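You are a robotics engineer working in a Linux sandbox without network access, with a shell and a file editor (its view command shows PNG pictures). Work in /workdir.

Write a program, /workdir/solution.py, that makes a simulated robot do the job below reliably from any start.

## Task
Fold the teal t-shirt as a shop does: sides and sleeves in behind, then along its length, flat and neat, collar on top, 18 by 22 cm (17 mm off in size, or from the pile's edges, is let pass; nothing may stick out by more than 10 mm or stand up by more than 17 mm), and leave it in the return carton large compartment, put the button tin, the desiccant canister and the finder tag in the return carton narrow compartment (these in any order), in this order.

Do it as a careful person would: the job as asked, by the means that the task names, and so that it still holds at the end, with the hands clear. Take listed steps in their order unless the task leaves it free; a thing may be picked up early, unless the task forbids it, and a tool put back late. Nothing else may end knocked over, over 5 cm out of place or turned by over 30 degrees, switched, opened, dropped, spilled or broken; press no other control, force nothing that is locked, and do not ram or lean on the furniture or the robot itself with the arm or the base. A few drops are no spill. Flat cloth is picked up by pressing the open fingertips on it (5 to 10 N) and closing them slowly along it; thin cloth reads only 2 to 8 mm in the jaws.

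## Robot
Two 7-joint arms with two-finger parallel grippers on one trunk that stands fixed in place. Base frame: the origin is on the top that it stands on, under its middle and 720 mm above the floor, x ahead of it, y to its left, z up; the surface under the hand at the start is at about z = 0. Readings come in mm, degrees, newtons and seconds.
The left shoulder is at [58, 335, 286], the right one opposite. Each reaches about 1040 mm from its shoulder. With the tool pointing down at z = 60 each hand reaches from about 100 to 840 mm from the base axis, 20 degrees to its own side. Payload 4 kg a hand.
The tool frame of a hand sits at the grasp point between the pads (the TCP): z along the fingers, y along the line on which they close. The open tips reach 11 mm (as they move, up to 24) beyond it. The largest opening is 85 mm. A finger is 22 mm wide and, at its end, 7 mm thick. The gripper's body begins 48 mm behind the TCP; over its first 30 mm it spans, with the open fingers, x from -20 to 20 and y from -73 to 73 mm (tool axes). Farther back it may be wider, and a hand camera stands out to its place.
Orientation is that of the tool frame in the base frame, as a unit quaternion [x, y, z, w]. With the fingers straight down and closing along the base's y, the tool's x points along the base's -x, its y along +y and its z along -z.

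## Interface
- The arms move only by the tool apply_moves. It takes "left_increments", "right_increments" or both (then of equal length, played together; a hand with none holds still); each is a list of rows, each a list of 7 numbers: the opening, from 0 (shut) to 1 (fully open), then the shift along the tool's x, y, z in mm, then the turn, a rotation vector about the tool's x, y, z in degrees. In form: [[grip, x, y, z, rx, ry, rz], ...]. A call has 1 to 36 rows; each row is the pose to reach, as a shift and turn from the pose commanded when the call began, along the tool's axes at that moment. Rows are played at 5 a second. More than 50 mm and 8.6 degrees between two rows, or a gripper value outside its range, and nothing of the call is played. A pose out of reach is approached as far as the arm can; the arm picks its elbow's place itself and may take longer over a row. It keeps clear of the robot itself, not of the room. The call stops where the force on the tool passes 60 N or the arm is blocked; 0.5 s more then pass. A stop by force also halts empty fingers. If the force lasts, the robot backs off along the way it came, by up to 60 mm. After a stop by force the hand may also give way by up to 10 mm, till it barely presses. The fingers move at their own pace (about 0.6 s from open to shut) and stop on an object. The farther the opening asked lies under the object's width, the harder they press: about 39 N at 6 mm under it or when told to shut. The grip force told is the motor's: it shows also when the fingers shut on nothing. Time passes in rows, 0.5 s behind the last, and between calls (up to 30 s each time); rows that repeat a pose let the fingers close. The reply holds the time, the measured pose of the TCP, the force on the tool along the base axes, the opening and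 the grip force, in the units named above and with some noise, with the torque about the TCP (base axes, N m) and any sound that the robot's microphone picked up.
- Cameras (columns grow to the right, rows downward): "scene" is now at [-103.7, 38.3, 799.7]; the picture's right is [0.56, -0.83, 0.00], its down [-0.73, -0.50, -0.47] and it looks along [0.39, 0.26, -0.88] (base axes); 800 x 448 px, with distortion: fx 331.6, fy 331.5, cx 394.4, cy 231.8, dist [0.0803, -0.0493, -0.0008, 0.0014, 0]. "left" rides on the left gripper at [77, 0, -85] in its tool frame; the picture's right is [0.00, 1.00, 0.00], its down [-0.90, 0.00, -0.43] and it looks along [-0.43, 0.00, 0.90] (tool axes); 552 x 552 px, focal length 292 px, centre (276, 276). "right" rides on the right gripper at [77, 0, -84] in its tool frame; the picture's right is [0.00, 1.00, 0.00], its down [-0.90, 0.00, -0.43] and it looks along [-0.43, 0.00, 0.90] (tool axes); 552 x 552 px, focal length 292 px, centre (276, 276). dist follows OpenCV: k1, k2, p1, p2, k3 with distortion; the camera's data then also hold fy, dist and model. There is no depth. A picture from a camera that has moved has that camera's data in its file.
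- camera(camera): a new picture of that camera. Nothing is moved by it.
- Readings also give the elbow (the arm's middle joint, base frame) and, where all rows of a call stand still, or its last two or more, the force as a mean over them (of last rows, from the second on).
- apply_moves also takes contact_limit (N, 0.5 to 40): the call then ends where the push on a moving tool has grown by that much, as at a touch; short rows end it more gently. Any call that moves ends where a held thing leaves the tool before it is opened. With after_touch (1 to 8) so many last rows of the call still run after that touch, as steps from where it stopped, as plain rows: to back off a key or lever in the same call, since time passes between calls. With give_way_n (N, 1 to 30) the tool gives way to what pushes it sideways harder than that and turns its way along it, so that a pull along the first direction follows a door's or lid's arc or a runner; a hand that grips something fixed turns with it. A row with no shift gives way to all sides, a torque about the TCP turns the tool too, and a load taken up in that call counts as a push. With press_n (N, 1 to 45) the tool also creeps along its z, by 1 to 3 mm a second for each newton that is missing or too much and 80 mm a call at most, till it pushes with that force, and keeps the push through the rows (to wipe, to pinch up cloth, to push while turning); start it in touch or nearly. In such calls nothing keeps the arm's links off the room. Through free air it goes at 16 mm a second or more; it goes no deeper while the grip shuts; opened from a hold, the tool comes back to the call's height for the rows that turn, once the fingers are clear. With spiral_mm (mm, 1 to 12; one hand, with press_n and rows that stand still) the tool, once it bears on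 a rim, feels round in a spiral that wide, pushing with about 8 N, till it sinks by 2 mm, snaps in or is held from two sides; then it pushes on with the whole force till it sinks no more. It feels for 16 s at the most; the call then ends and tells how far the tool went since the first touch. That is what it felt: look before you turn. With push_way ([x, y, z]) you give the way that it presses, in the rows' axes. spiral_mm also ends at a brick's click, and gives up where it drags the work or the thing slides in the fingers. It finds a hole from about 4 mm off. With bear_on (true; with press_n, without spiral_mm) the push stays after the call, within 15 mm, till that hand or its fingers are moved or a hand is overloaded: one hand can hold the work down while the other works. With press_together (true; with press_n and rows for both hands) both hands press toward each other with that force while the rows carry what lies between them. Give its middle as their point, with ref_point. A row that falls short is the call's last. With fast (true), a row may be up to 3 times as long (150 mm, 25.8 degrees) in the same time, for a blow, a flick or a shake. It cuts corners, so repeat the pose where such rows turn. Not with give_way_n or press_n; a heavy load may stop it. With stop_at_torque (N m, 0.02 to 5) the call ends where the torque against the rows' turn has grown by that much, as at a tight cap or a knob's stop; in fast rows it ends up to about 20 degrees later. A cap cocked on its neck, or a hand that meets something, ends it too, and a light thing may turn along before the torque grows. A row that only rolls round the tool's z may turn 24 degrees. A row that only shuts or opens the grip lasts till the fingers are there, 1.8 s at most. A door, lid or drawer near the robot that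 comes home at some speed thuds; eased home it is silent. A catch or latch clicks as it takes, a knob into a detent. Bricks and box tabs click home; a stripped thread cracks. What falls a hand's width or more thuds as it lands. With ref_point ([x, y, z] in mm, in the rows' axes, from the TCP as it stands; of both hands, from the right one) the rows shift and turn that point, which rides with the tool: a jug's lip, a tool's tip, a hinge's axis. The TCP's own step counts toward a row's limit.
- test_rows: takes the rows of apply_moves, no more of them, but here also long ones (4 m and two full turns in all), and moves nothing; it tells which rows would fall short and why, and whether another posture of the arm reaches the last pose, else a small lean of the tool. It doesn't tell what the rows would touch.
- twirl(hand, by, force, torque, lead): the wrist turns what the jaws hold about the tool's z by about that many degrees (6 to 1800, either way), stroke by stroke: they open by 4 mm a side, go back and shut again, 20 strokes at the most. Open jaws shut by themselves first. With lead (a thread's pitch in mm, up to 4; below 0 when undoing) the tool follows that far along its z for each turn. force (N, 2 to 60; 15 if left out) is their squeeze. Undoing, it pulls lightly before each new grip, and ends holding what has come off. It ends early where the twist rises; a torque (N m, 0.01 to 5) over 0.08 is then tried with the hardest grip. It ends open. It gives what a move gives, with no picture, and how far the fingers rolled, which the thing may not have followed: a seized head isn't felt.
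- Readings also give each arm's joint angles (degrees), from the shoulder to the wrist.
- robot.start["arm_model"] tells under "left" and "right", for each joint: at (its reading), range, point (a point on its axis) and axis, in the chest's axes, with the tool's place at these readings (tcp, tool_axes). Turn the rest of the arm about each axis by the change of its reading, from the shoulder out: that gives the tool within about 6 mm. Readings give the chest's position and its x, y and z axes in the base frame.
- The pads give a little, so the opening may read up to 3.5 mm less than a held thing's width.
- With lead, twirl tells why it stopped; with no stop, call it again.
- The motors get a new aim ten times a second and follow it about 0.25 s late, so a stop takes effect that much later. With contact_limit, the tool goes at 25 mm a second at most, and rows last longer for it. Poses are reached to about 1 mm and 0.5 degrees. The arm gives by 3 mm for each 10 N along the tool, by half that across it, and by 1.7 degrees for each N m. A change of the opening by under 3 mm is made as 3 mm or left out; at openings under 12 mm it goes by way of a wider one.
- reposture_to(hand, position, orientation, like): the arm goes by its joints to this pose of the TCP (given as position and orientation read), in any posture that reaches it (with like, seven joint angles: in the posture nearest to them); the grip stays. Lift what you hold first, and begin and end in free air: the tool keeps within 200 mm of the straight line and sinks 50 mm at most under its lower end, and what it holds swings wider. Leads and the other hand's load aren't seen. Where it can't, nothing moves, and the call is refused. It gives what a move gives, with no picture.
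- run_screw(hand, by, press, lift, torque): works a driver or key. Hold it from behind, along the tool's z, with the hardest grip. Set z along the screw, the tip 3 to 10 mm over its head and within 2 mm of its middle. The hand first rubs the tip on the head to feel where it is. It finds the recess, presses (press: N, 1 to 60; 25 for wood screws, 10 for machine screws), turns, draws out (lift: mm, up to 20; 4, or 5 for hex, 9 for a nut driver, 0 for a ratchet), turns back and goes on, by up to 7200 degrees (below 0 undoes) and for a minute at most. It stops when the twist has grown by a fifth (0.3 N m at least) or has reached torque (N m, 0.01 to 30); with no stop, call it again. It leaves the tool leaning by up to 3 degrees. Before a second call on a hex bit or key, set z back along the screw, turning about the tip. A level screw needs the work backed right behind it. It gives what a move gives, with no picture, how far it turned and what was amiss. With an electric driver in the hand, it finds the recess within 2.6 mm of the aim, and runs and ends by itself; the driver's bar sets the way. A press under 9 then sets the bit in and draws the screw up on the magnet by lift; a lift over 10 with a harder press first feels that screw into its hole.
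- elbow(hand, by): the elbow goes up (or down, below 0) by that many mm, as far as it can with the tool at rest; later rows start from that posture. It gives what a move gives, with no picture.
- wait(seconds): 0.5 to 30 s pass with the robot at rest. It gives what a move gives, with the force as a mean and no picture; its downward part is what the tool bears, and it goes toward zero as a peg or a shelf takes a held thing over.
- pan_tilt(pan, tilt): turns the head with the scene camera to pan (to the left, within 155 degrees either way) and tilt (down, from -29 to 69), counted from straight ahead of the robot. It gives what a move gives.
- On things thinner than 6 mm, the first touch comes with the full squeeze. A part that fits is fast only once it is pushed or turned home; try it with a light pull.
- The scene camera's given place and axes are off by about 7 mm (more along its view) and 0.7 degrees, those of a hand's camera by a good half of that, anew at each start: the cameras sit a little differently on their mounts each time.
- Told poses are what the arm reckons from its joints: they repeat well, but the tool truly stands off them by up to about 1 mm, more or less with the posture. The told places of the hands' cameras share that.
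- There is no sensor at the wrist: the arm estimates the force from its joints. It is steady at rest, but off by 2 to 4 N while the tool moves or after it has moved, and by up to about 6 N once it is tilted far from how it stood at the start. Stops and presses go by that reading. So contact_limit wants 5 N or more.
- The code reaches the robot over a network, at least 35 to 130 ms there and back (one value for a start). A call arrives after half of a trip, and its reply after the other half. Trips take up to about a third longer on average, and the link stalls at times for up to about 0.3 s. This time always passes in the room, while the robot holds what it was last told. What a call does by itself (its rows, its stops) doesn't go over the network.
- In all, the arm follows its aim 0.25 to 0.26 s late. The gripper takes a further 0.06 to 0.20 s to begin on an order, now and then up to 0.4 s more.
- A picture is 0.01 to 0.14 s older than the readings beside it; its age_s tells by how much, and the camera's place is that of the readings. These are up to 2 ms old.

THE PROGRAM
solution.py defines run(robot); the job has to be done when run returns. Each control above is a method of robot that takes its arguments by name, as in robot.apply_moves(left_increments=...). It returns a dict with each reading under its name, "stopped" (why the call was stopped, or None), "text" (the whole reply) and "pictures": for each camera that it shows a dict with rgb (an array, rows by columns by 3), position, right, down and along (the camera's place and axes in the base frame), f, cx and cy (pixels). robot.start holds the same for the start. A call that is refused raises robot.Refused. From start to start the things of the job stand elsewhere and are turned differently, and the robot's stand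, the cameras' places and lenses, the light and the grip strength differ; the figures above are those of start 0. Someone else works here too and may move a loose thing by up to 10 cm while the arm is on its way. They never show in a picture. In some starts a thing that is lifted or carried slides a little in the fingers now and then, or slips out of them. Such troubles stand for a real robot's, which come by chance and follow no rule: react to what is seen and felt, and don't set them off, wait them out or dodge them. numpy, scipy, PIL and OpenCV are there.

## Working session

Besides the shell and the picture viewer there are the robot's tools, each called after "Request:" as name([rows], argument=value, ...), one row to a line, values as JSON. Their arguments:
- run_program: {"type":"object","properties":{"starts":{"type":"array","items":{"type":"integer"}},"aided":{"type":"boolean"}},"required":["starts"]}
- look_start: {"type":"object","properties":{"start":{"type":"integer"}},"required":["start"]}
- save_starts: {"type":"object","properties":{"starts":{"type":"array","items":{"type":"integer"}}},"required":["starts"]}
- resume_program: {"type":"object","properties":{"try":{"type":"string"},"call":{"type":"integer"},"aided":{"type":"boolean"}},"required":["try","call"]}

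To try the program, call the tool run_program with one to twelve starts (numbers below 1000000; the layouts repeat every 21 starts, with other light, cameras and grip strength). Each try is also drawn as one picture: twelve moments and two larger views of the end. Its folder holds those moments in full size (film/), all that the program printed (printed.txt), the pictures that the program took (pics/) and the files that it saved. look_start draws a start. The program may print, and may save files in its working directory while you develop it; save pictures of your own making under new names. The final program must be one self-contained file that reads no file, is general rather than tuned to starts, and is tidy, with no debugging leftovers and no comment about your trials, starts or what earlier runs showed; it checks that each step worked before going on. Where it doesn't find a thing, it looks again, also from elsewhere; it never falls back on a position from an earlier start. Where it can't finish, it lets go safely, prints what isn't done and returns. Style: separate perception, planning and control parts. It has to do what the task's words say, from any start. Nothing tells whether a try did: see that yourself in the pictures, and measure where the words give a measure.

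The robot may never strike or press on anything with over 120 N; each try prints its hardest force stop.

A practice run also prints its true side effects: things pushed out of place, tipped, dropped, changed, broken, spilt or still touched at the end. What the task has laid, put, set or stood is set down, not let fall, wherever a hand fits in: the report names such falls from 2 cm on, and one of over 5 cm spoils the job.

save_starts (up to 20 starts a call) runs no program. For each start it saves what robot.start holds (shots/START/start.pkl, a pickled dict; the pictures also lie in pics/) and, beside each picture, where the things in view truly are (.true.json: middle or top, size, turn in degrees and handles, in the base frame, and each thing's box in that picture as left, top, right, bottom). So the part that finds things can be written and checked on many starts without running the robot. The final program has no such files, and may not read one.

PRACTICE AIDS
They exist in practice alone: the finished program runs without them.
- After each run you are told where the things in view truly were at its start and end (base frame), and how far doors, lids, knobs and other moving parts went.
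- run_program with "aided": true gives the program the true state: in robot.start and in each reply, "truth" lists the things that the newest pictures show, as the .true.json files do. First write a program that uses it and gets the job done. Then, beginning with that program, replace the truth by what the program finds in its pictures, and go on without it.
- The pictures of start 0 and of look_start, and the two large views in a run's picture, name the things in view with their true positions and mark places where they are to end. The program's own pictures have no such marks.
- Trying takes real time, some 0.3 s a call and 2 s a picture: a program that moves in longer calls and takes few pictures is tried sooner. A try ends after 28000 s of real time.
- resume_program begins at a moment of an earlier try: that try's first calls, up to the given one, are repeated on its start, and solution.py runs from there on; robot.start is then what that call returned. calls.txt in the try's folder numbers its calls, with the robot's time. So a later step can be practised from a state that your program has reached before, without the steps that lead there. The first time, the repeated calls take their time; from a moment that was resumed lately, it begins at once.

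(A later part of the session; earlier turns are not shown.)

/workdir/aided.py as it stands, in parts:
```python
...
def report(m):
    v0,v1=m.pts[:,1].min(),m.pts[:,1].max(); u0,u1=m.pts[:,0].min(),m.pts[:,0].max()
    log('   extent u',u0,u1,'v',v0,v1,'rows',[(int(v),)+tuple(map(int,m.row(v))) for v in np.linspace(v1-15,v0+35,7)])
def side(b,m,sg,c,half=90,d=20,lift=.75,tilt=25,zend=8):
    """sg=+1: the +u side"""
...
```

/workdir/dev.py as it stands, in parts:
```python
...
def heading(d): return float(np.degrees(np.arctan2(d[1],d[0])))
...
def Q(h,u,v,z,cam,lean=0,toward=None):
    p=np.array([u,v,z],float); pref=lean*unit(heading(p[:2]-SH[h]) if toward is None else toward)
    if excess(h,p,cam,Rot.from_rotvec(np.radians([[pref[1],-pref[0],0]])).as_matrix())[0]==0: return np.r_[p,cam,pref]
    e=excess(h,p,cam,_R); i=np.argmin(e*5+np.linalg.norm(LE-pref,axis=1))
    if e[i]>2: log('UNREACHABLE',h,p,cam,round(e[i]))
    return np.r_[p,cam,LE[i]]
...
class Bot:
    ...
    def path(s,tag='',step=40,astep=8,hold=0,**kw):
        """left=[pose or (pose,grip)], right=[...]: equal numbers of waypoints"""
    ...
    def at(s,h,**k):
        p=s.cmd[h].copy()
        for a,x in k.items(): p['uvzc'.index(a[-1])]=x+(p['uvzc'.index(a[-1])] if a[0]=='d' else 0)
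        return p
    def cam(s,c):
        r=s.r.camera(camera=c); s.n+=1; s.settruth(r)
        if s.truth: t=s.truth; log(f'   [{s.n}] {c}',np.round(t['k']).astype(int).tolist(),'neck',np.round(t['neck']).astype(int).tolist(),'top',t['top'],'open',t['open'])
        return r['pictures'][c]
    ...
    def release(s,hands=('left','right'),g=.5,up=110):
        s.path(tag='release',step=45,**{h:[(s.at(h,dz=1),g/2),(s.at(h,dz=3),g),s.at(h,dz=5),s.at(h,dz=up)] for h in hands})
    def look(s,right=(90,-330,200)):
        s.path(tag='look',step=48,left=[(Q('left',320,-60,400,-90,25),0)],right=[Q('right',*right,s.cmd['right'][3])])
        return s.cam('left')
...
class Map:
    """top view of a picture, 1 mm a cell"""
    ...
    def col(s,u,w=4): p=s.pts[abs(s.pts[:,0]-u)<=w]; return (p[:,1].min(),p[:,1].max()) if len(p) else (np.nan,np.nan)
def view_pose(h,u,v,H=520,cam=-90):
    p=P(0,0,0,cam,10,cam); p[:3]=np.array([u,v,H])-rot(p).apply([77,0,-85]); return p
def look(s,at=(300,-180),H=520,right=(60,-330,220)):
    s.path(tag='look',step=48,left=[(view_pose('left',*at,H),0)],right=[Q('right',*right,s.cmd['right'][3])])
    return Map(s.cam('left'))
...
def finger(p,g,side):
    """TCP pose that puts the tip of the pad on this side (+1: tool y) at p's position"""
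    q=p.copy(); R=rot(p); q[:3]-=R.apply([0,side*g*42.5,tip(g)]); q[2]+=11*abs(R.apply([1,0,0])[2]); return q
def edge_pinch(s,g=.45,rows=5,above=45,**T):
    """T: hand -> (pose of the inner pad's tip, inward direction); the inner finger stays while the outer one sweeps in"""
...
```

View /workdir/view/a.png

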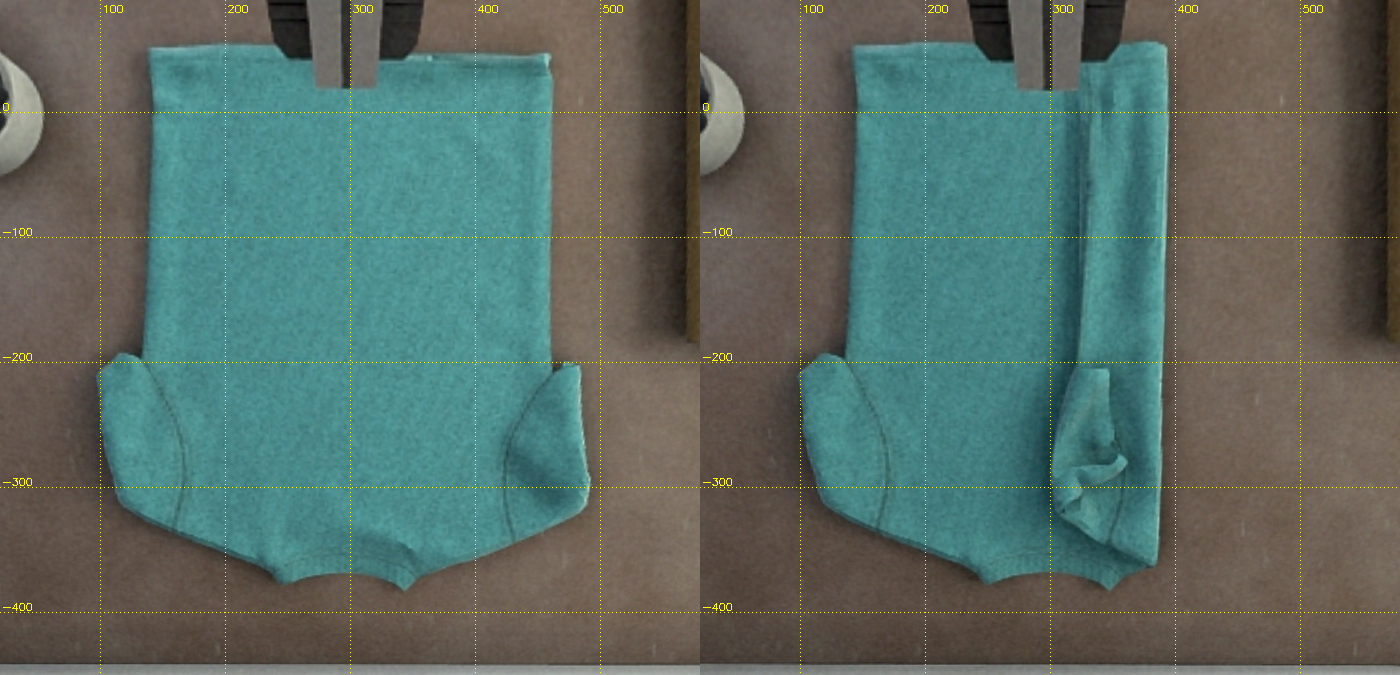

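```bash
cd /workdir && ls && cat dev.py
```

```text
__pycache__
aided.py
dev.py
geo.py
kin.py
layouts.json
lg.sh
mont.py
pics
runs
shots
show.py
solution.py
start0
truthlib.py
tv.py
view
import numpy as np, time, pickle, cv2
from scipy.spatial.transform import Rotation as Rot
S=np.sqrt(.5)
RT=Rot.from_euler('z',45,degrees=True)
def uv(u,v,z=0): return np.array([(u-v)*S,(u+v)*S,z])
def touv(p): return RT.inv().apply(np.array(p,float))
DOWN=Rot.from_quat([1,0,0,0])
def unit(a): a=np.radians(a); return np.array([np.cos(a),np.sin(a)])
def heading(d): return float(np.degrees(np.arctan2(d[1],d[0])))
def P(u,v,z,cam,lean=0,toward=0):
    """pose vector in the table frame: position, heading of the camera side, lean vector"""
    return np.r_[u,v,z,cam,lean*unit(toward)]
def rot(p):
    return Rot.from_rotvec(np.radians([p[5],-p[4],0]))*Rot.from_euler('z',p[3],degrees=True)*DOWN
SH={'left':np.array([278.,196.]),'right':np.array([-190.,-281.])}
def unrot(R,near):
    z=R.apply([0,0,1]); a=np.degrees(np.arccos(np.clip(-z[2],-1,1))); l=z[:2]/max(np.linalg.norm(z[:2]),1e-9)*a
    x=(Rot.from_rotvec(np.radians([l[1],-l[0],0])).inv()*R).apply([1,0,0])
    return np.r_[near+(heading(x)-near+180)%360-180,l]
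def tip(g): return float(np.interp(g,[0,.25,.5,.75,1],[24.7,24.7,22.6,18.8,12.3]))
def log(*a):
    with open('log.txt','a') as f: print(' '.join(map(str,a)).replace(', ',','),file=f)
def layout(start):
    import json
    t=[t for t in start['truth'] if 'shirt' in t['name']][0]
    return int(np.argmin(np.linalg.norm(np.array(json.load(open('/workdir/layouts.json')))-(t['centre'][:2]+t['neck'][:2]),axis=1)))
WALL=-448
_g=np.arange(-120,121,3.); LE=np.stack(np.meshgrid(_g,_g),-1).reshape(-1,2); LE=LE[np.hypot(*LE.T)<=120]
_R=Rot.from_rotvec(np.radians(np.c_[LE[:,1],-LE[:,0],0*LE[:,0]])).as_matrix()
def excess(h,p,cam,R):
    """how far (mm) the arm breaks its limits, for each lean"""
    M=R@(Rot.from_euler('z',cam,degrees=True)*DOWN).as_matrix(); X,Y,Z=M[...,0],M[...,1],M[...,2]
    Sh=np.r_[SH[h],286]; W=p-311*Z; w=W-Sh; d=np.linalg.norm(w,axis=-1); r=np.hypot(w[:,0],w[:,1])
    up=np.arctan2(w[:,2],r)+np.arccos(np.clip((421**2+d*d-314**2)/(2*421*d),-1,1))
    E=Sh+421*np.c_[np.cos(up)*w[:,0]/r,np.cos(up)*w[:,1]/r,np.sin(up)]
    f=W-E; bend=np.degrees(np.arccos(np.clip((f*Z).sum(1)/np.linalg.norm(f,axis=1),-1,1)))
    bad=[272-d,d-712,3*(bend-108),WALL+95-W[:,1],WALL+100-E[:,1],-290-E[:,0],85-W[:,2],150-r]
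    for x,y,z in [(x,y,-48) for x in(-20,20) for y in(-70,70)]+[(x,y,-110) for x in(-42,42) for y in(-62,62)]+[(98,y,-85) for y in(-20,20)]+[(x,y,-170) for x in(-45,85) for y in(-48,48)]:
        q=p+x*X+y*Y+z*Z
        bad+=[WALL+12-q[:,1],12-q[:,2],62-np.hypot(q[:,0],q[:,1]),np.minimum(350-q[:,2],65-np.hypot(q[:,0]-276,q[:,1]-191))]
    return np.clip(np.array(bad),0,None).sum(0)
def Q(h,u,v,z,cam,lean=0,toward=None):
    p=np.array([u,v,z],float); pref=lean*unit(heading(p[:2]-SH[h]) if toward is None else toward)
    if excess(h,p,cam,Rot.from_rotvec(np.radians([[pref[1],-pref[0],0]])).as_matrix())[0]==0: return np.r_[p,cam,pref]
    e=excess(h,p,cam,_R); i=np.argmin(e*5+np.linalg.norm(LE-pref,axis=1))
    if e[i]>2: log('UNREACHABLE',h,p,cam,round(e[i]))
    return np.r_[p,cam,LE[i]]
class Stop(Exception): pass
class Bot:
    def __init__(s,robot):
        s.r=robot; s.last=robot.start; s.t0=time.time()
        s.grip={h:(1.0 if s.last[h+'_width']>80 else (0.0 if s.last[h+'_width']<12 else s.last[h+'_width']/85)) for h in('left','right')}
        s.cmd={}; s.n=0; s.truth=None
        for h in SH: s.sync(h)
        s.settruth(s.last)
    def settruth(s,r):
        for t in r.get('truth',[]):
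            if 'shirt' in t['name']:
                s.truth=dict(c=touv(t['centre']),k=touv(t['own_corners']),neck=touv(t['neck']),box=touv(t['corners']),top=t['top_z'],open=t['lies_open'])
    def meas(s,h,near=None):
        p=touv(s.last[h+'_position'])
        if near is None:
            q=s.last[h+'_joint angles']; near=heading(p[:2]-SH[h])+(-q[6] if h=='left' else q[6])
        return np.r_[p,unrot(RT.inv()*Rot.from_quat(s.last[h+'_orientation']),near)]
    def sync(s,h): s.cmd[h]=s.meas(h,s.cmd[h][3] if h in s.cmd else None)
    def note(s,r,tag=''):
        s.last=r; s.n+=1
        f=lambda h:f"{h[0].upper()} {np.round(s.meas(h,s.cmd[h][3])).astype(int).tolist()} w{r[h+'_width']} F{np.round(r[h+'_ft_force']).astype(int).tolist()}"
        log(f"[{s.n} {time.time()-s.t0:4.0f} t={r['time']}] {tag} {f('left')} | {f('right')} {(r['stopped'] or '')[:90]}")
        for l in r['text'].split('\n'):
            if ':' not in l[:28] and 'allow a turn' not in l and not l.startswith('stopped'): log('   NOTE',l[:150])
        return r
    def path(s,tag='',step=40,astep=8,hold=0,**kw):
        """left=[pose or (pose,grip)], right=[...]: equal numbers of waypoints"""
        hands=[h for h in SH if h in kw]; W={h:kw.pop(h) for h in hands}
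        cur={h:np.r_[s.cmd[h],s.grip[h]] for h in hands}; seq={h:[] for h in hands}
        for k in range(len(W[hands[0]])):
            n=1; nx={}
            for h in hands:
                w=W[h][k]; p,g=w if isinstance(w,tuple) else (w,None)
                nx[h]=np.r_[cur[h][:6] if p is None else p,cur[h][6] if g is None else g]; d=nx[h]-cur[h]
                n=max(n,int(np.ceil(np.linalg.norm(d[:3])/step-1e-6)),int(np.ceil(np.linalg.norm(d[3:6])/astep-1e-6)))
            for h in hands:
                seq[h]+=[cur[h]+(nx[h]-cur[h])*i/n for i in range(1,n+1)]; cur[h]=nx[h]
        for h in hands: seq[h]+= [seq[h][-1]]*hold
        return s.play(seq,tag,**kw)
    def play(s,seq,tag='',**kw):
        hands=list(seq); N=len(seq[hands[0]])
        for a in range(0,N,36):
            args={}
            for h in hands:
                p0=s.cmd[h][:3]; Ri=rot(s.cmd[h]).inv()
                args[h+'_increments']=[[float(np.clip(p[6],0,1)),*map(float,Ri.apply(p[:3]-p0)),*map(float,(Ri*rot(p)).as_rotvec(degrees=True))] for p in seq[h][a:a+36]]
                e=seq[h][a:a+36][-1]; s.cmd[h]=e[:6].copy(); s.grip[h]=e[6]
            r=s.note(s.r.apply_moves(**args,**kw),tag)
            for h in hands:
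                m=s.meas(h,s.cmd[h][3]); d=m-s.cmd[h]
                if r['stopped'] or 'press_n' in kw or np.linalg.norm(d[:3])>6 or np.linalg.norm(d[3:])>3:
                    if not r['stopped'] and 'press_n' not in kw: log('   SHORT',h,np.round(d), r[h+'_joint angles'], )
                    s.cmd[h]=m
            if r['stopped'] and 'contact_limit' not in kw: raise Stop(r['stopped'])
            if r['stopped']: break
        return r
    def go(s,h,p=None,g=None,**kw): return s.path(**{h:[(p,g)]},**kw)
    def at(s,h,**k):
        p=s.cmd[h].copy()
        for a,x in k.items(): p['uvzc'.index(a[-1])]=x+(p['uvzc'.index(a[-1])] if a[0]=='d' else 0)
        return p
    def cam(s,c):
        r=s.r.camera(camera=c); s.n+=1; s.settruth(r)
        if s.truth: t=s.truth; log(f'   [{s.n}] {c}',np.round(t['k']).astype(int).tolist(),'neck',np.round(t['neck']).astype(int).tolist(),'top',t['top'],'open',t['open'])
        return r['pictures'][c]
    def head(s,pan,tilt): s.note(s.r.pan_tilt(pan=pan,tilt=tilt),'head')
    def pinch(s,g=0.45,above=60,dz=0,**T):
        """T: hand -> pose whose position is the place of the finger tips on the table"""
        def tcp(p,gg,z):
            q=p.copy(); q[2]=z; q[:3]-=rot(p).apply([0,0,tip(gg)]); q[2]+=11*np.sin(np.radians(np.hypot(*p[4:6]))); return q
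        s.path(tag='pinch',step=25,**{h:[(tcp(p,g,above),g),(tcp(p,g,p[2]+8),g),(tcp(p,g,p[2]-1+dz),g),(None,None)] for h,p in T.items()})
        return s.path(tag='close',**{h:[(tcp(p,x,p[2]-1+dz+.3*(i%2)),x) for i,x in enumerate((g*.8,g*.6,g*.4,g*.2,0,0,0))] for h,p in T.items()})
    def release(s,hands=('left','right'),g=.5,up=110):
        s.path(tag='release',step=45,**{h:[(s.at(h,dz=1),g/2),(s.at(h,dz=3),g),s.at(h,dz=5),s.at(h,dz=up)] for h in hands})
    def look(s,right=(90,-330,200)):
        s.path(tag='look',step=48,left=[(Q('left',320,-60,400,-90,25),0)],right=[Q('right',*right,s.cmd['right'][3])])
        return s.cam('left')
from geo import project
from scipy import ndimage as ndi
class Map:
    """top view of a picture, 1 mm a cell"""
    def __init__(s,pic,z=3,u=(-100,860),v=(-470,270)):
        s.u0,s.v0=u[0],v[0]; U,V=np.meshgrid(np.arange(*u),np.arange(*v))
        q=np.nan_to_num(project(pic,np.stack([(U-V)*S,(U+V)*S,0*U+z],-1)),nan=-10).astype(np.float32)
        s.rgb=cv2.remap(pic['rgb'],q[...,0],q[...,1],cv2.INTER_LINEAR)
        f=cv2.GaussianBlur(s.rgb.astype(np.float32),(0,0),1); t=((f[...,1]+f[...,2])/2-f[...,0])
        m=(t>0.2*f.mean(-1)+4)&(f[...,1]>.8*f[...,2]); lab,n=ndi.label(cv2.morphologyEx(m.astype(np.uint8),cv2.MORPH_OPEN,np.ones((3,3))))
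        s.mask=ndi.binary_fill_holes(lab==1+np.argmax(np.bincount(lab.ravel())[1:]))
        r,c=np.nonzero(s.mask); s.pts=np.c_[c+s.u0,r+s.v0].astype(float)
    def row(s,v,w=4): p=s.pts[abs(s.pts[:,1]-v)<=w]; return (p[:,0].min(),p[:,0].max()) if len(p) else (np.nan,np.nan)
    def col(s,u,w=4): p=s.pts[abs(s.pts[:,0]-u)<=w]; return (p[:,1].min(),p[:,1].max()) if len(p) else (np.nan,np.nan)
def view_pose(h,u,v,H=520,cam=-90):
    p=P(0,0,0,cam,10,cam); p[:3]=np.array([u,v,H])-rot(p).apply([77,0,-85]); return p
def look(s,at=(300,-180),H=520,right=(60,-330,220)):
    s.path(tag='look',step=48,left=[(view_pose('left',*at,H),0)],right=[Q('right',*right,s.cmd['right'][3])])
    return Map(s.cam('left'))
Bot.look=look
def finger(p,g,side):
    """TCP pose that puts the tip of the pad on this side (+1: tool y) at p's position"""
    q=p.copy(); R=rot(p); q[:3]-=R.apply([0,side*g*42.5,tip(g)]); q[2]+=11*abs(R.apply([1,0,0])[2]); return q
def edge_pinch(s,g=.45,rows=5,above=45,**T):
    """T: hand -> (pose of the inner pad's tip, inward direction); the inner finger stays while the outer one sweeps in"""
    W={};C={}
    for h,(p,n) in T.items():
        side=np.sign(rot(p).apply([0,1,0])[:2]@n); up=lambda d:p+[0,0,d,0,0,0]
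        W[h]=[(finger(up(above),g,side),g),finger(up(9),g,side),finger(p,g,side)]
        x=np.r_[rot(p).apply([1,0,0])[:2],0,0,0,0]
        C[h]=[(finger(p,a,side),a) for a in np.linspace(g,0.03,rows+1)[1:]]
        C[h]+=[(C[h][-1][0]+x*.7*(-1)**i,0) for i in range(3)]
    s.path(tag='down',step=45,**W); return s.path(tag='close',**C)
Bot.edge_pinch=edge_pinch
```

```bash
cd /workdir && cat aided.py solution.py geo.py kin.py truthlib.py show.py tv.py lg.sh; ls tries* runs* 2>/dev/null | tail -30
```

```text
from dev import *
def n2(d): d=np.array(d[:2],float); return d/np.linalg.norm(d)
def first(b):
    t=b.truth; d=n2(t['neck']-t['c']); s=t['neck'][:2]-10*d
    b.head(20,64)
    b.path(step=48,right=[(Q('right',*s,130,heading(d)),0.5)],left=[Q('left',540,80,330,-120,30)])
    b.pinch(g=.5,right=P(*s,4,heading(d)))
    b.path(step=42,right=[Q('right',s[0],s[1]-30,200,10),Q('right',340,-200,420,10),Q('right',370,-200,620,10,55)],
           left=[(None,None),(None,None),(Q('left',480,-30,190,-120,65),.8)],tag='lift',hold=2)
    b.cam('scene'); b.cam('left'); t=b.truth
    i=int(np.argmin(t['k'][:2,2])); k=t['k'][i]+[0,0,14]; d=np.r_[unit(-120),0]
    b.path(step=35,left=[P(*(k-d*70),-120,70,-120),P(*(k-d*3),-120,70,-120),(None,None),(P(*(k-d*2),-120,70,-120),0),P(*(k-d*3),-120,70,-120),P(*(k-d*2),-120,70,-120),P(*(k-d*3),-120,70,-120)],tag='catch')
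    L=np.linalg.norm(b.cmd['right'][:3]-k)-25; ul=500; ur=ul-L; log('corner',i,'length',L)
    v0,v1=(-330,10) if i==1 else (-20,-350)
    b.path(step=42,right=[Q('right',250,-180,450,10),Q('right',ur+10,v0,350,10)],left=[Q('left',500,-180,300,-120,45),Q('left',ul,v0,350,-120,15)],tag='spread')
    b.cam('scene')
    b.path(step=42,right=[Q('right',ur+10,v0+(v1-v0)*.15,300,10),Q('right',ur+10,v1,40,10)],left=[Q('left',ul,v0+(v1-v0)*.15,300,-120,15),Q('left',ul,v1,35,-120,15)],tag='lay')
    b.release(); b.look()
def hem(b,inset=(14,20)):
    k=b.truth['k']; d=n2(k[1]-k[0]); n=np.array([-d[1],d[0]]); n*=np.sign(n@(b.truth['c']-k[0])[:2])
    L=k[1,:2]-inset[0]*d+inset[1]*n; R=k[0,:2]+inset[0]*d+inset[1]*n; c=heading(d)
    b.path(step=48,left=[(Q('left',*L,110,c),.45)],right=[(Q('right',*R,110,c),.45)])
    b.edge_pinch(left=(Q('left',*L,0,c),n),right=(Q('right',*R,0,c),n))
def pair(b,pts,c=300,half=148,**k):
    return b.path(left=[Q('left',c+half,v,z,0,l,-90) for v,z,l in pts],right=[Q('right',c-half,v,z,0,l,-90) for v,z,l in pts],**k)

def report(m):
    v0,v1=m.pts[:,1].min(),m.pts[:,1].max(); u0,u1=m.pts[:,0].min(),m.pts[:,0].max()
    log('   extent u',u0,u1,'v',v0,v1,'rows',[(int(v),)+tuple(map(int,m.row(v))) for v in np.linspace(v1-15,v0+35,7)])
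def side(b,m,sg,c,half=90,d=20,lift=.75,tilt=25,zend=8):
    """sg=+1: the +u side"""
    vh=m.col(c+sg*130)[1]; n=np.array([-sg,0.]); T={}; A={}
    for h,v in (('left',vh-16),('right',vh-318)):
        e=m.row(v,9)[sg>0]-sg*d; T[h]=(Q(h,e,v,0,-90 if h=='left' else 90),n); A[h]=(e,v)
    b.path(step=48,**{h:[(T[h][0]+[0,0,120,0,0,0],.45)] for h in T})
    b.edge_pinch(**T)
    W={}
    for h,(e,v) in A.items():
        f=c+sg*half; r=abs(e-f); W[h]=[]
        for a in np.radians([25,55,90,125,155,180]):
            p=Q(h,f+sg*r*np.cos(a),v,r*lift*np.sin(a)+zend*a/np.pi+2,T[h][0][3]); p[4]+=sg*tilt*a/np.pi
            W[h].append(finger(p,0,0))
    b.path(tag='fold',step=30,**W)
    b.release(g=.35,up=80)
import sys; sys.path.insert(0,'/workdir')
from aided import *
def run(robot):
    b=Bot(robot); b.grip['left']=0
    hem(b)
    pair(b,[(-120,250,10),(-385,470,35)],half=145,step=42,hold=2,tag='hang'); b.cam('scene')
    pair(b,[(-360,430,33),(10,50,5),(35,30,0)],half=145,step=45)
    b.release(); m=b.look(); report(m)
    c=np.mean(m.row(-100)); log('c',c)
    side(b,m,1,c); m=b.look(); report(m)
import numpy as np, cv2
def project(p, P):
    P=np.asarray(P,float); d=P-np.asarray(p['position'])
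    x=d@np.asarray(p['right']); y=d@np.asarray(p['down']); z=d@np.asarray(p['along'])
    z=np.where(z<1,np.nan,z)
    x=x/z;y=y/z
    if p.get('dist') is not None:
        k1,k2,p1,p2,k3=p['dist']; r2=x*x+y*y
        r2=np.where(r2>2.5,np.nan,r2)
        k=1+k1*r2+k2*r2**2+k3*r2**3
        x,y=x*k+2*p1*x*y+p2*(r2+2*x*x), y*k+p1*(r2+2*y*y)+2*p2*x*y
    return np.stack([p['f']*x+p['cx'],p.get('fy',p['f'])*y+p['cy']],-1)
S=np.sqrt(.5)
def topview(p,ur=(-700,900),vr=(-600,500),res=2,z=0,grid=True):
    # u along the table (right), v across (up)
    u=np.arange(ur[0],ur[1],res); v=np.arange(vr[1],vr[0],-res)
    U,V=np.meshgrid(u,v)
    P=np.stack([(U-V)*S,(U+V)*S,np.full_like(U,z,dtype=float)],-1)
    q=np.nan_to_num(project(p,P),nan=-10).astype(np.float32)
    im=cv2.remap(p['rgb'],q[...,0],q[...,1],cv2.INTER_LINEAR)
    if grid:
        for a in range(int(np.ceil(ur[0]/100))*100,ur[1],100):
            c=int((a-ur[0])/res); im[::4,c]=(255,255,0); cv2.putText(im,str(a),(c+2,12),0,.35,(255,255,0))
        for a in range(int(np.floor(vr[0]/100))*100+100,vr[1]+1,100):
            r=int((vr[1]-a)/res); im[r,::4]=(255,255,0); cv2.putText(im,str(a),(2,r-2),0,.35,(255,255,0))
    return im
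import numpy as np
from scipy.spatial.transform import Rotation as Rot
def rodr(a,t):
    K=np.array([[0,-a[2],a[1]],[a[2],0,-a[0]],[-a[1],a[0],0]]); return np.eye(3)+np.sin(t)*K+(1-np.cos(t))*K@K
class Arm:
    def __init__(s,start,h):
        m=start['arm_model'][h]; c=np.array(start['chest position'])
        s.at=np.array(m['at']); s.rng=np.array(m['range']); s.pt=np.array(m['point'])+c
        s.ax=np.array(m['axis']); s.ax/=np.linalg.norm(s.ax,axis=1)[:,None]; s.tcp=np.array(m['tcp'])+c; s.R=np.array(m['tool_axes']).T
    def fk(s,q):
        R=np.eye(3); t=np.zeros(3); P=[];A=[]
        for i in range(7):
            P.append(R@s.pt[i]+t); A.append(R@s.ax[i])
            Ri=rodr(s.ax[i],np.radians(q[i]-s.at[i])); t=R@(s.pt[i]-Ri@s.pt[i])+t; R=R@Ri
        return R@s.tcp+t,R@s.R,np.array(P),np.array(A)
    def ik(s,p,R,q0=None,it=80):
        q=np.array(s.at if q0 is None else q0,float); R=R.as_matrix()
        for _ in range(it):
            pp,RR,P,A=s.fk(q)
            e=np.r_[p-pp,300*Rot.from_matrix(R@RR.T).as_rotvec()]
            if np.linalg.norm(e)<.5: break
            J=np.vstack([np.cross(A,pp-P).T,300*A.T]); e=e*min(1,60/np.linalg.norm(e))
            W=np.ones(7)
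            for _ in range(3):
                dq=np.degrees(W*(J.T@np.linalg.solve((J*W)@J.T+100*np.eye(6),e)))
                bad=((q+dq<s.rng[:,0])|(q+dq>s.rng[:,1]))&(W>0.01)
                if not bad.any(): break
                W[bad]=0.001
            q=np.clip(q+dq,*s.rng.T)
        pp,RR,P,A=s.fk(q)
        return q,np.linalg.norm(np.r_[p-pp,300*Rot.from_matrix(R@RR.T).as_rotvec()]),P
import json,pickle,numpy as np
def truth(i):
    d={}
    for c in ('scene','left','right'):
        try:
            for t in json.load(open(f'shots/{i}/pics/000_{c}.true.json'))['things']: d.setdefault(t['name'],t)
        except Exception as e: pass
    return d
def start(i): return pickle.load(open(f'shots/{i}/start.pkl','rb'))
"""show.py run [n1 n2 ... | -k (last k)] [c=cols] [s=size] [full] : montage of pictures, cropped round the shirt"""
import sys,glob,os,cv2,numpy as np
run=sorted(glob.glob(f'/workdir/runs/*{sys.argv[1]}'))[-1] if sys.argv[1]!='last' else sorted(glob.glob('/workdir/runs/*'))[-1]
A=sys.argv[2:]; opt=dict(a.split('=') for a in A if '=' in a); full='full' in A
fs=[f for f in sorted(glob.glob(run+'/pics/*.png'),key=lambda f:int(os.path.basename(f).split('_')[0])) if not os.path.basename(f).startswith('000')]
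nums=[int(a) for a in A if a.lstrip('-').isdigit()]
if 'cam' in opt: fs=[f for f in fs if opt['cam'] in os.path.basename(f)]
if nums and nums[0]<0: fs=fs[nums[0]:]
elif nums: fs=[f for f in fs if int(os.path.basename(f).split('_')[0]) in nums]
sz=int(opt.get('s',380)); cols=int(opt.get('c',min(4,len(fs))))
T=[]
for f in fs:
    im=cv2.imread(f); h,w=im.shape[:2]
    b,g,r=[im[...,k].astype(int) for k in range(3)]
    m=((g>1.35*r+6)&(b>1.25*r+6)&(g>0.8*b)).astype(np.uint8); m=cv2.morphologyEx(m,cv2.MORPH_OPEN,np.ones((5,5)))
    if m.sum()>200 and not full:
        ys,xs=np.nonzero(m); cx,cy=(xs.min()+xs.max())//2,(ys.min()+ys.max())//2; s=int(max(np.ptp(xs),np.ptp(ys))*0.5)+30
        s=min(s,min(h,w)//2); cx=np.clip(cx,s,w-s); cy=np.clip(cy,s,h-s); im=im[cy-s:cy+s,cx-s:cx+s]
    k=sz/max(im.shape[:2]); im=cv2.resize(im,None,fx=k,fy=k,interpolation=cv2.INTER_CUBIC if k>1 else cv2.INTER_AREA)
    im=(255*(im/255.)**0.8).astype(np.uint8)
    t=np.zeros((sz,sz,3),np.uint8); t[:im.shape[0],:im.shape[1]]=im[:sz,:sz]
    cv2.putText(t,os.path.basename(f)[:-4],(3,14),0,.5,(0,255,255)); T.append(t)
while len(T)%cols: T.append(np.zeros_like(T[0]))
cv2.imwrite('/workdir/view/a.png',np.vstack([np.hstack(T[i:i+cols]) for i in range(0,len(T),cols)]))
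print(run,len(fs))
"""tv.py run n [res] [z]: top view of a picture"""
import sys,glob,json,cv2,numpy as np,os
from geo import *
def load(f):
    p=json.load(open(f[:-4]+'.json')); p['rgb']=cv2.imread(f)[...,::-1].copy(); return p
def pic(run,n):
    d=sorted(glob.glob('/workdir/runs/*'+('' if run=='last' else run)))[-1]
    fs=sorted(glob.glob(d+'/pics/*.png'))
    return load(fs[n] if n<0 else [f for f in fs if int(os.path.basename(f).split('_')[0])==n][0])
if __name__=='__main__':
    A=sys.argv[2:]; o=dict(a.split('=') for a in A if '=' in a)
    ims=[topview(pic(sys.argv[1],int(n)),eval(o.get('u','(0,640)')),eval(o.get('v','(-460,140)')),float(o.get('r',1)),float(o.get('z',3))) for n in A if '=' not in n]
    im=np.hstack(ims); cv2.imwrite('/workdir/view/a.png',np.clip(255*(im[...,::-1]/255.)**.9*float(o.get('g',1.4)),0,255).astype(np.uint8))
cd /workdir; date; d=$(ls -d runs/* | tail -1); echo $d calls: $(tail -1 $d/calls.txt); cut -c1-${2:-200} $d/log.txt | tail -${1:-14}; tail -3 $d/printed.txt 2>/dev/null | cut -c1-200
runs:
003_start1
004_start1
005_start1
005_start14
005_start19
006_start1
007_start1
008_start1
009_start1
010_start0
010_start1
010_start10
010_start11
010_start2
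010_start3
010_start4
010_start5
010_start6
010_start7
010_start8
010_start9
011_start1
012_start1
```

View /workdir/start0/pics/000_scene.png

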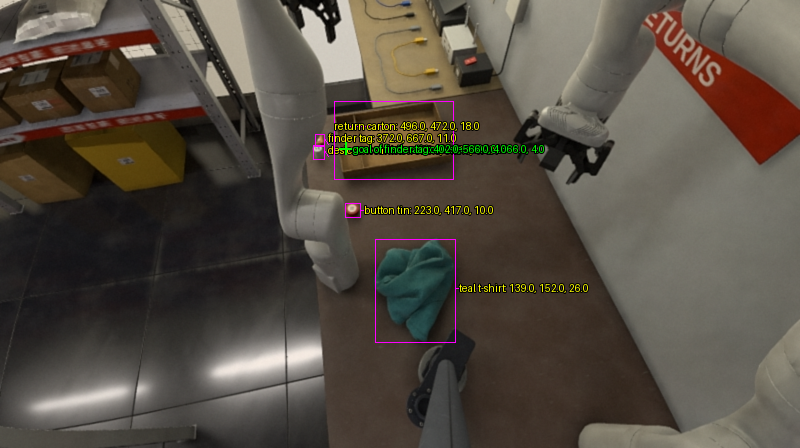

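```bash
cd /workdir && cat runs/012_start1/log.txt | cut -c1-220; cat runs/012_start1/calls.txt | tail -22; ls runs/012_start1 runs/012_start1/pics; python tv.py 012_start1 -2 -1
```

```text
[1    5 t=132.5]  L [444,43,109,1,-3,0] w38.0 F[0,1,0] | R [161,38,110,1,0,0] w40.0 F[0,1,-1] 
[2   16 t=134.4] down L [447,60,27,1,-9,2] w38.8 F[1,0,6] | R [163,56,26,1,0,0] w37.6 F[0,1,6] 
[3  107 t=141.7] close L [448,43,27,1,-9,3] w2.8 F[-1,1,8] | R [164,40,27,1,0,0] w3.6 F[-1,1,5] 
[4  143 t=145.9] hang L [444,-386,471,0,0,-35] w2.8 F[1,2,1] | R [153,-385,471,0,0,-35] w3.6 F[0,0,-2] 
   [5] scene [[133,-395,455],[461,-400,447],[479,-378,104],[129,-387,123]] neck [284,-397,49] top 463.0 open 0.13
[6  173 t=149.7]  L [446,33,30,0,-6,3] w2.8 F[1,0,0] | R [157,34,30,0,0,0] w3.6 F[1,1,0] 
[7  182 t=152.2] release L [445,34,139,0,-6,3] w42.8 F[1,1,-2] | R [156,34,139,0,0,0] w42.4 F[0,1,-2] 
[8  186 t=156.0] look L [300,-119,423,-90,0,-10] w0.0 F[0,0,0] | R [61,-330,220,0,0,0] w42.4 F[0,2,-1] 
   [9] left [[137,54,5],[461,48,2],[457,-267,1],[141,-254,1]] neck [293,-368,2] top 26.0 open 0.93
   extent u 98.0 490.0 v -380.0 54.0 rows [(39,139,458),(-25,141,460),(-89,138,460),(-153,136,459),(-217,98,483),(-281,106,488),(-345,173,436)]
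c 298.5
[10  192 t=159.3]  L [441,28,119,-90,-6,6] w38.0 F[1,0,0] | R [468,-275,120,90,0,0] w39.6 F[0,2,0] 
[11  197 t=160.6] down L [464,25,25,-90,-5,6] w39.2 F[2,2,10] | R [489,-276,28,89,0,0] w39.6 F[2,1,4] 
   SHORT right [ 2. -3.  5. -1.  0. -0.] [45.7,66.7,2.3,44.6,-2.1,68.6,90.4]
[12  255 t=167.9] close L [445,25,26,-90,-6,6] w2.4 F[0,0,6] | R [473,-273,29,90,1,0] w4.0 F[3,4,9] 
[13  284 t=171.1] fold L [336,21,50,-90,13,15] w2.4 F[2,0,0] | R [302,-274,41,90,23,0] w3.6 F[0,2,-1] 
   NOTE left hand out of reach,approached as far as the arm can: row 11 (row 11: joint 1,4 at its end (1 is at the shoulder); short by 9.0 mm and 5.0 degree
   SHORT left [ 9. -1. 15. -0. -9. -3.] [175.3,-69.9,94.0,144.5,65.8,84.1,-89.1]
   SHORT right [ 4. -1.  8.  0. -2. -0.] [45.2,37.7,0.0,121.3,-2.8,-2.4,92.9]
[14  295 t=172.9] release L [336,21,132,-90,13,15] w30.4 F[1,0,-1] | R [301,-274,120,90,23,0] w29.6 F[1,0,-2] 
[15  298 t=175.3] look L [300,-119,423,-90,0,-10] w0.0 F[0,1,0] | R [60,-331,220,90,0,0] w29.6 F[1,2,-2] 
   [16] left [[139,56,5],[327,49,17],[352,-283,21],[141,-253,1]] neck [296,-368,2] top 31.0 open 0.72
   extent u 99.0 394.0 v -380.0 57.0 rows [(42,142,392),(-22,144,393),(-87,141,392),(-151,139,391),(-216,99,388),(-280,108,388),(-345,176,386)]
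59 118.3 s apply_moves
60 118.4 s camera
61 122.8 s apply_moves
62 125.3 s apply_moves
63 129.1 s apply_moves
64 129.1 s camera
65 132.5 s apply_moves
66 134.4 s apply_moves
67 141.7 s apply_moves
68 145.9 s apply_moves
69 145.9 s camera
70 149.7 s apply_moves
71 152.2 s apply_moves
72 156.0 s apply_moves
73 156.0 s camera
74 159.3 s apply_moves
75 160.6 s apply_moves
76 167.9 s apply_moves
77 171.1 s apply_moves
78 172.9 s apply_moves
79 175.3 s apply_moves
80 175.3 s camera
runs/012_start1:
calls.txt
film
film.png
log.txt
pics
printed.txt
solution.py

runs/012_start1/pics:
089_left.json
089_left.png
096_scene.json
096_scene.png
101_left.json
101_left.png
109_left.json
109_left.png
```

View /workdir/view/a.png

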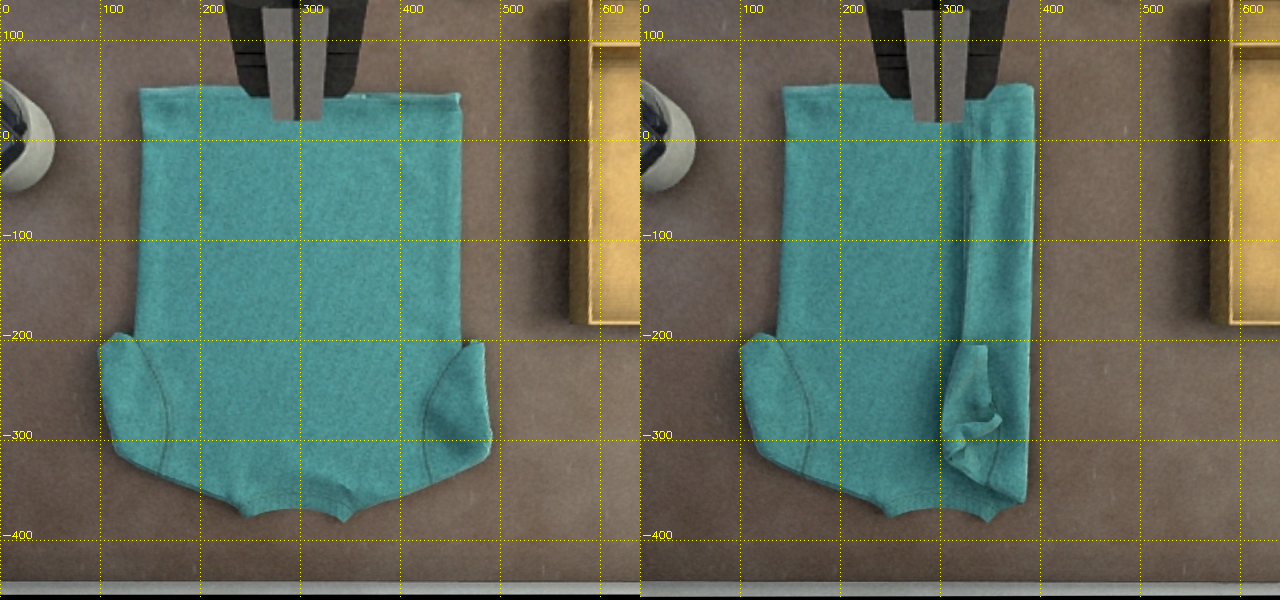

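```bash
cd /workdir && ls runs/012_start1/film; python - <<'E'
import cv2,glob,numpy as np
fs=sorted(glob.glob('runs/012_start1/film/*'))
for f in fs: print(f,cv2.imread(f).shape)
E
python show.py 012_start1 96 109 s=640 c=2
```

```text
00_96s.png
01_101s.png
02_113s.png
03_113s.png
04_123s.png
05_132s.png
06_142s.png
07_146s.png
08_156s.png
09_156s.png
10_168s.png
11_175s.png
runs/012_start1/film/00_96s.png (400, 640, 3)
runs/012_start1/film/01_101s.png (400, 640, 3)
runs/012_start1/film/02_113s.png (400, 640, 3)
runs/012_start1/film/03_113s.png (400, 640, 3)
runs/012_start1/film/04_123s.png (400, 640, 3)
runs/012_start1/film/05_132s.png (400, 640, 3)
runs/012_start1/film/06_142s.png (400, 640, 3)
runs/012_start1/film/07_146s.png (400, 640, 3)
runs/012_start1/film/08_156s.png (400, 640, 3)
runs/012_start1/film/09_156s.png (400, 640, 3)
runs/012_start1/film/10_168s.png (400, 640, 3)
runs/012_start1/film/11_175s.png (400, 640, 3)
/workdir/runs/012_start1 2
```

View /workdir/view/a.png

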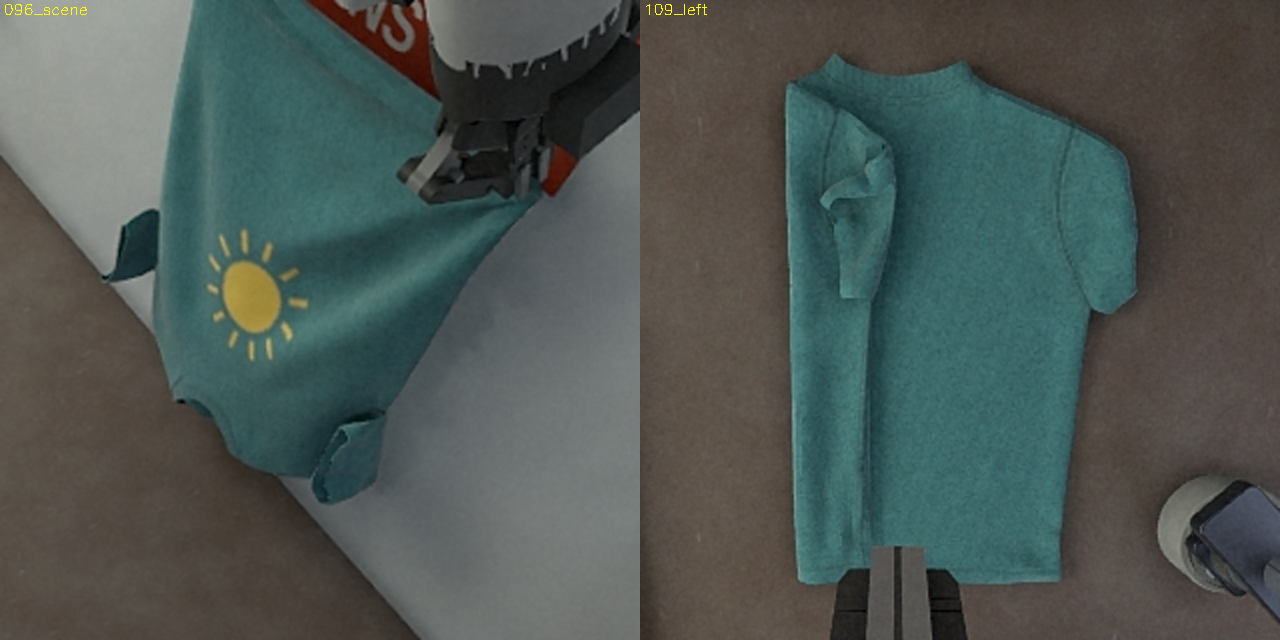

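```bash
cd /workdir && python - <<'E'
import re
s=open('dev.py').read()
s=s.replace("""        C[h]+=[(C[h][-1][0]+x*.7*(-1)**i,0) for i in range(3)]""","""        C[h]+=[(C[h][-1][0],0)]""")
open('dev.py','w').write(s)
s=open('aided.py').read()
s=s.replace("p=Q(h,f+sg*r*np.cos(a),v,r*lift*np.sin(a)+zend*a/np.pi+2,T[h][0][3]); p[4]+=sg*tilt*a/np.pi","p=Q(h,f+sg*r*np.cos(a),v,r*lift*np.sin(a)+zend*a/np.pi+2+24,T[h][0][3],tilt*a/np.pi,90-90*sg); p[2]-=24")
s+='''
def QL(h,u,v,z,cam,lu,lv):
    """finger tip pose with a preferred lean"""
    p=Q(h,u,v,z+24,cam,np.hypot(lu,lv),heading((lu,lv))); p[2]-=24; return p
def length(b,m,c,x=62,d=24,lift=.8,zend=22,tilt=25):
    T={};A={}
    for h,sg in(('left',1),('right',-1)):
        v0,v1=m.col(c+sg*x); T[h]=(QL(h,c+sg*x,v1-d,2,0,-sg*15,0),np.array([0,-1.])); A[h]=(sg,v0,v1)
    b.path(step=48,**{h:[(T[h][0]+[0,0,130,0,0,0],.5)] for h in T})
    b.edge_pinch(g=.5,**T); W={}
    for h,(sg,v0,v1) in A.items():
        a0,a1=v1-d,v0+d-6; W[h]=[]
        for a in np.radians([20,45,70,90,110,135,160,180]):
            r=(a0-a1)/2; W[h].append(finger(QL(h,c+sg*x,(a0+a1)/2+r*np.cos(a),r*lift*np.sin(a)+zend*a/np.pi+2,0,-sg*15,0),0,0))
    b.path(tag='length',step=35,**W); b.cam('scene')
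    b.release(g=.4,up=90)
def stereo(b,at,H=330):
    for du in(-70,70):
        b.path(tag='view',step=48,left=[(view_pose('left',at[0]+du,at[1],H),0)]); b.cam('left')
'''
open('aided.py','w').write(s)
E
cat > solution.py <<'E'
import sys; sys.path.insert(0,'/workdir')
from aided import *
def run(robot):
    b=Bot(robot); b.grip['left']=0; b.grip['right']=.35
    m=Map(b.cam('left')); c=299
    side(b,m,-1,c); m=b.look(at=(300,-150)); report(m)
    length(b,m,c); m=b.look(at=(300,-240),H=400); report(m)
    stereo(b,(300,-240))
E
```

```text
(no output)
```

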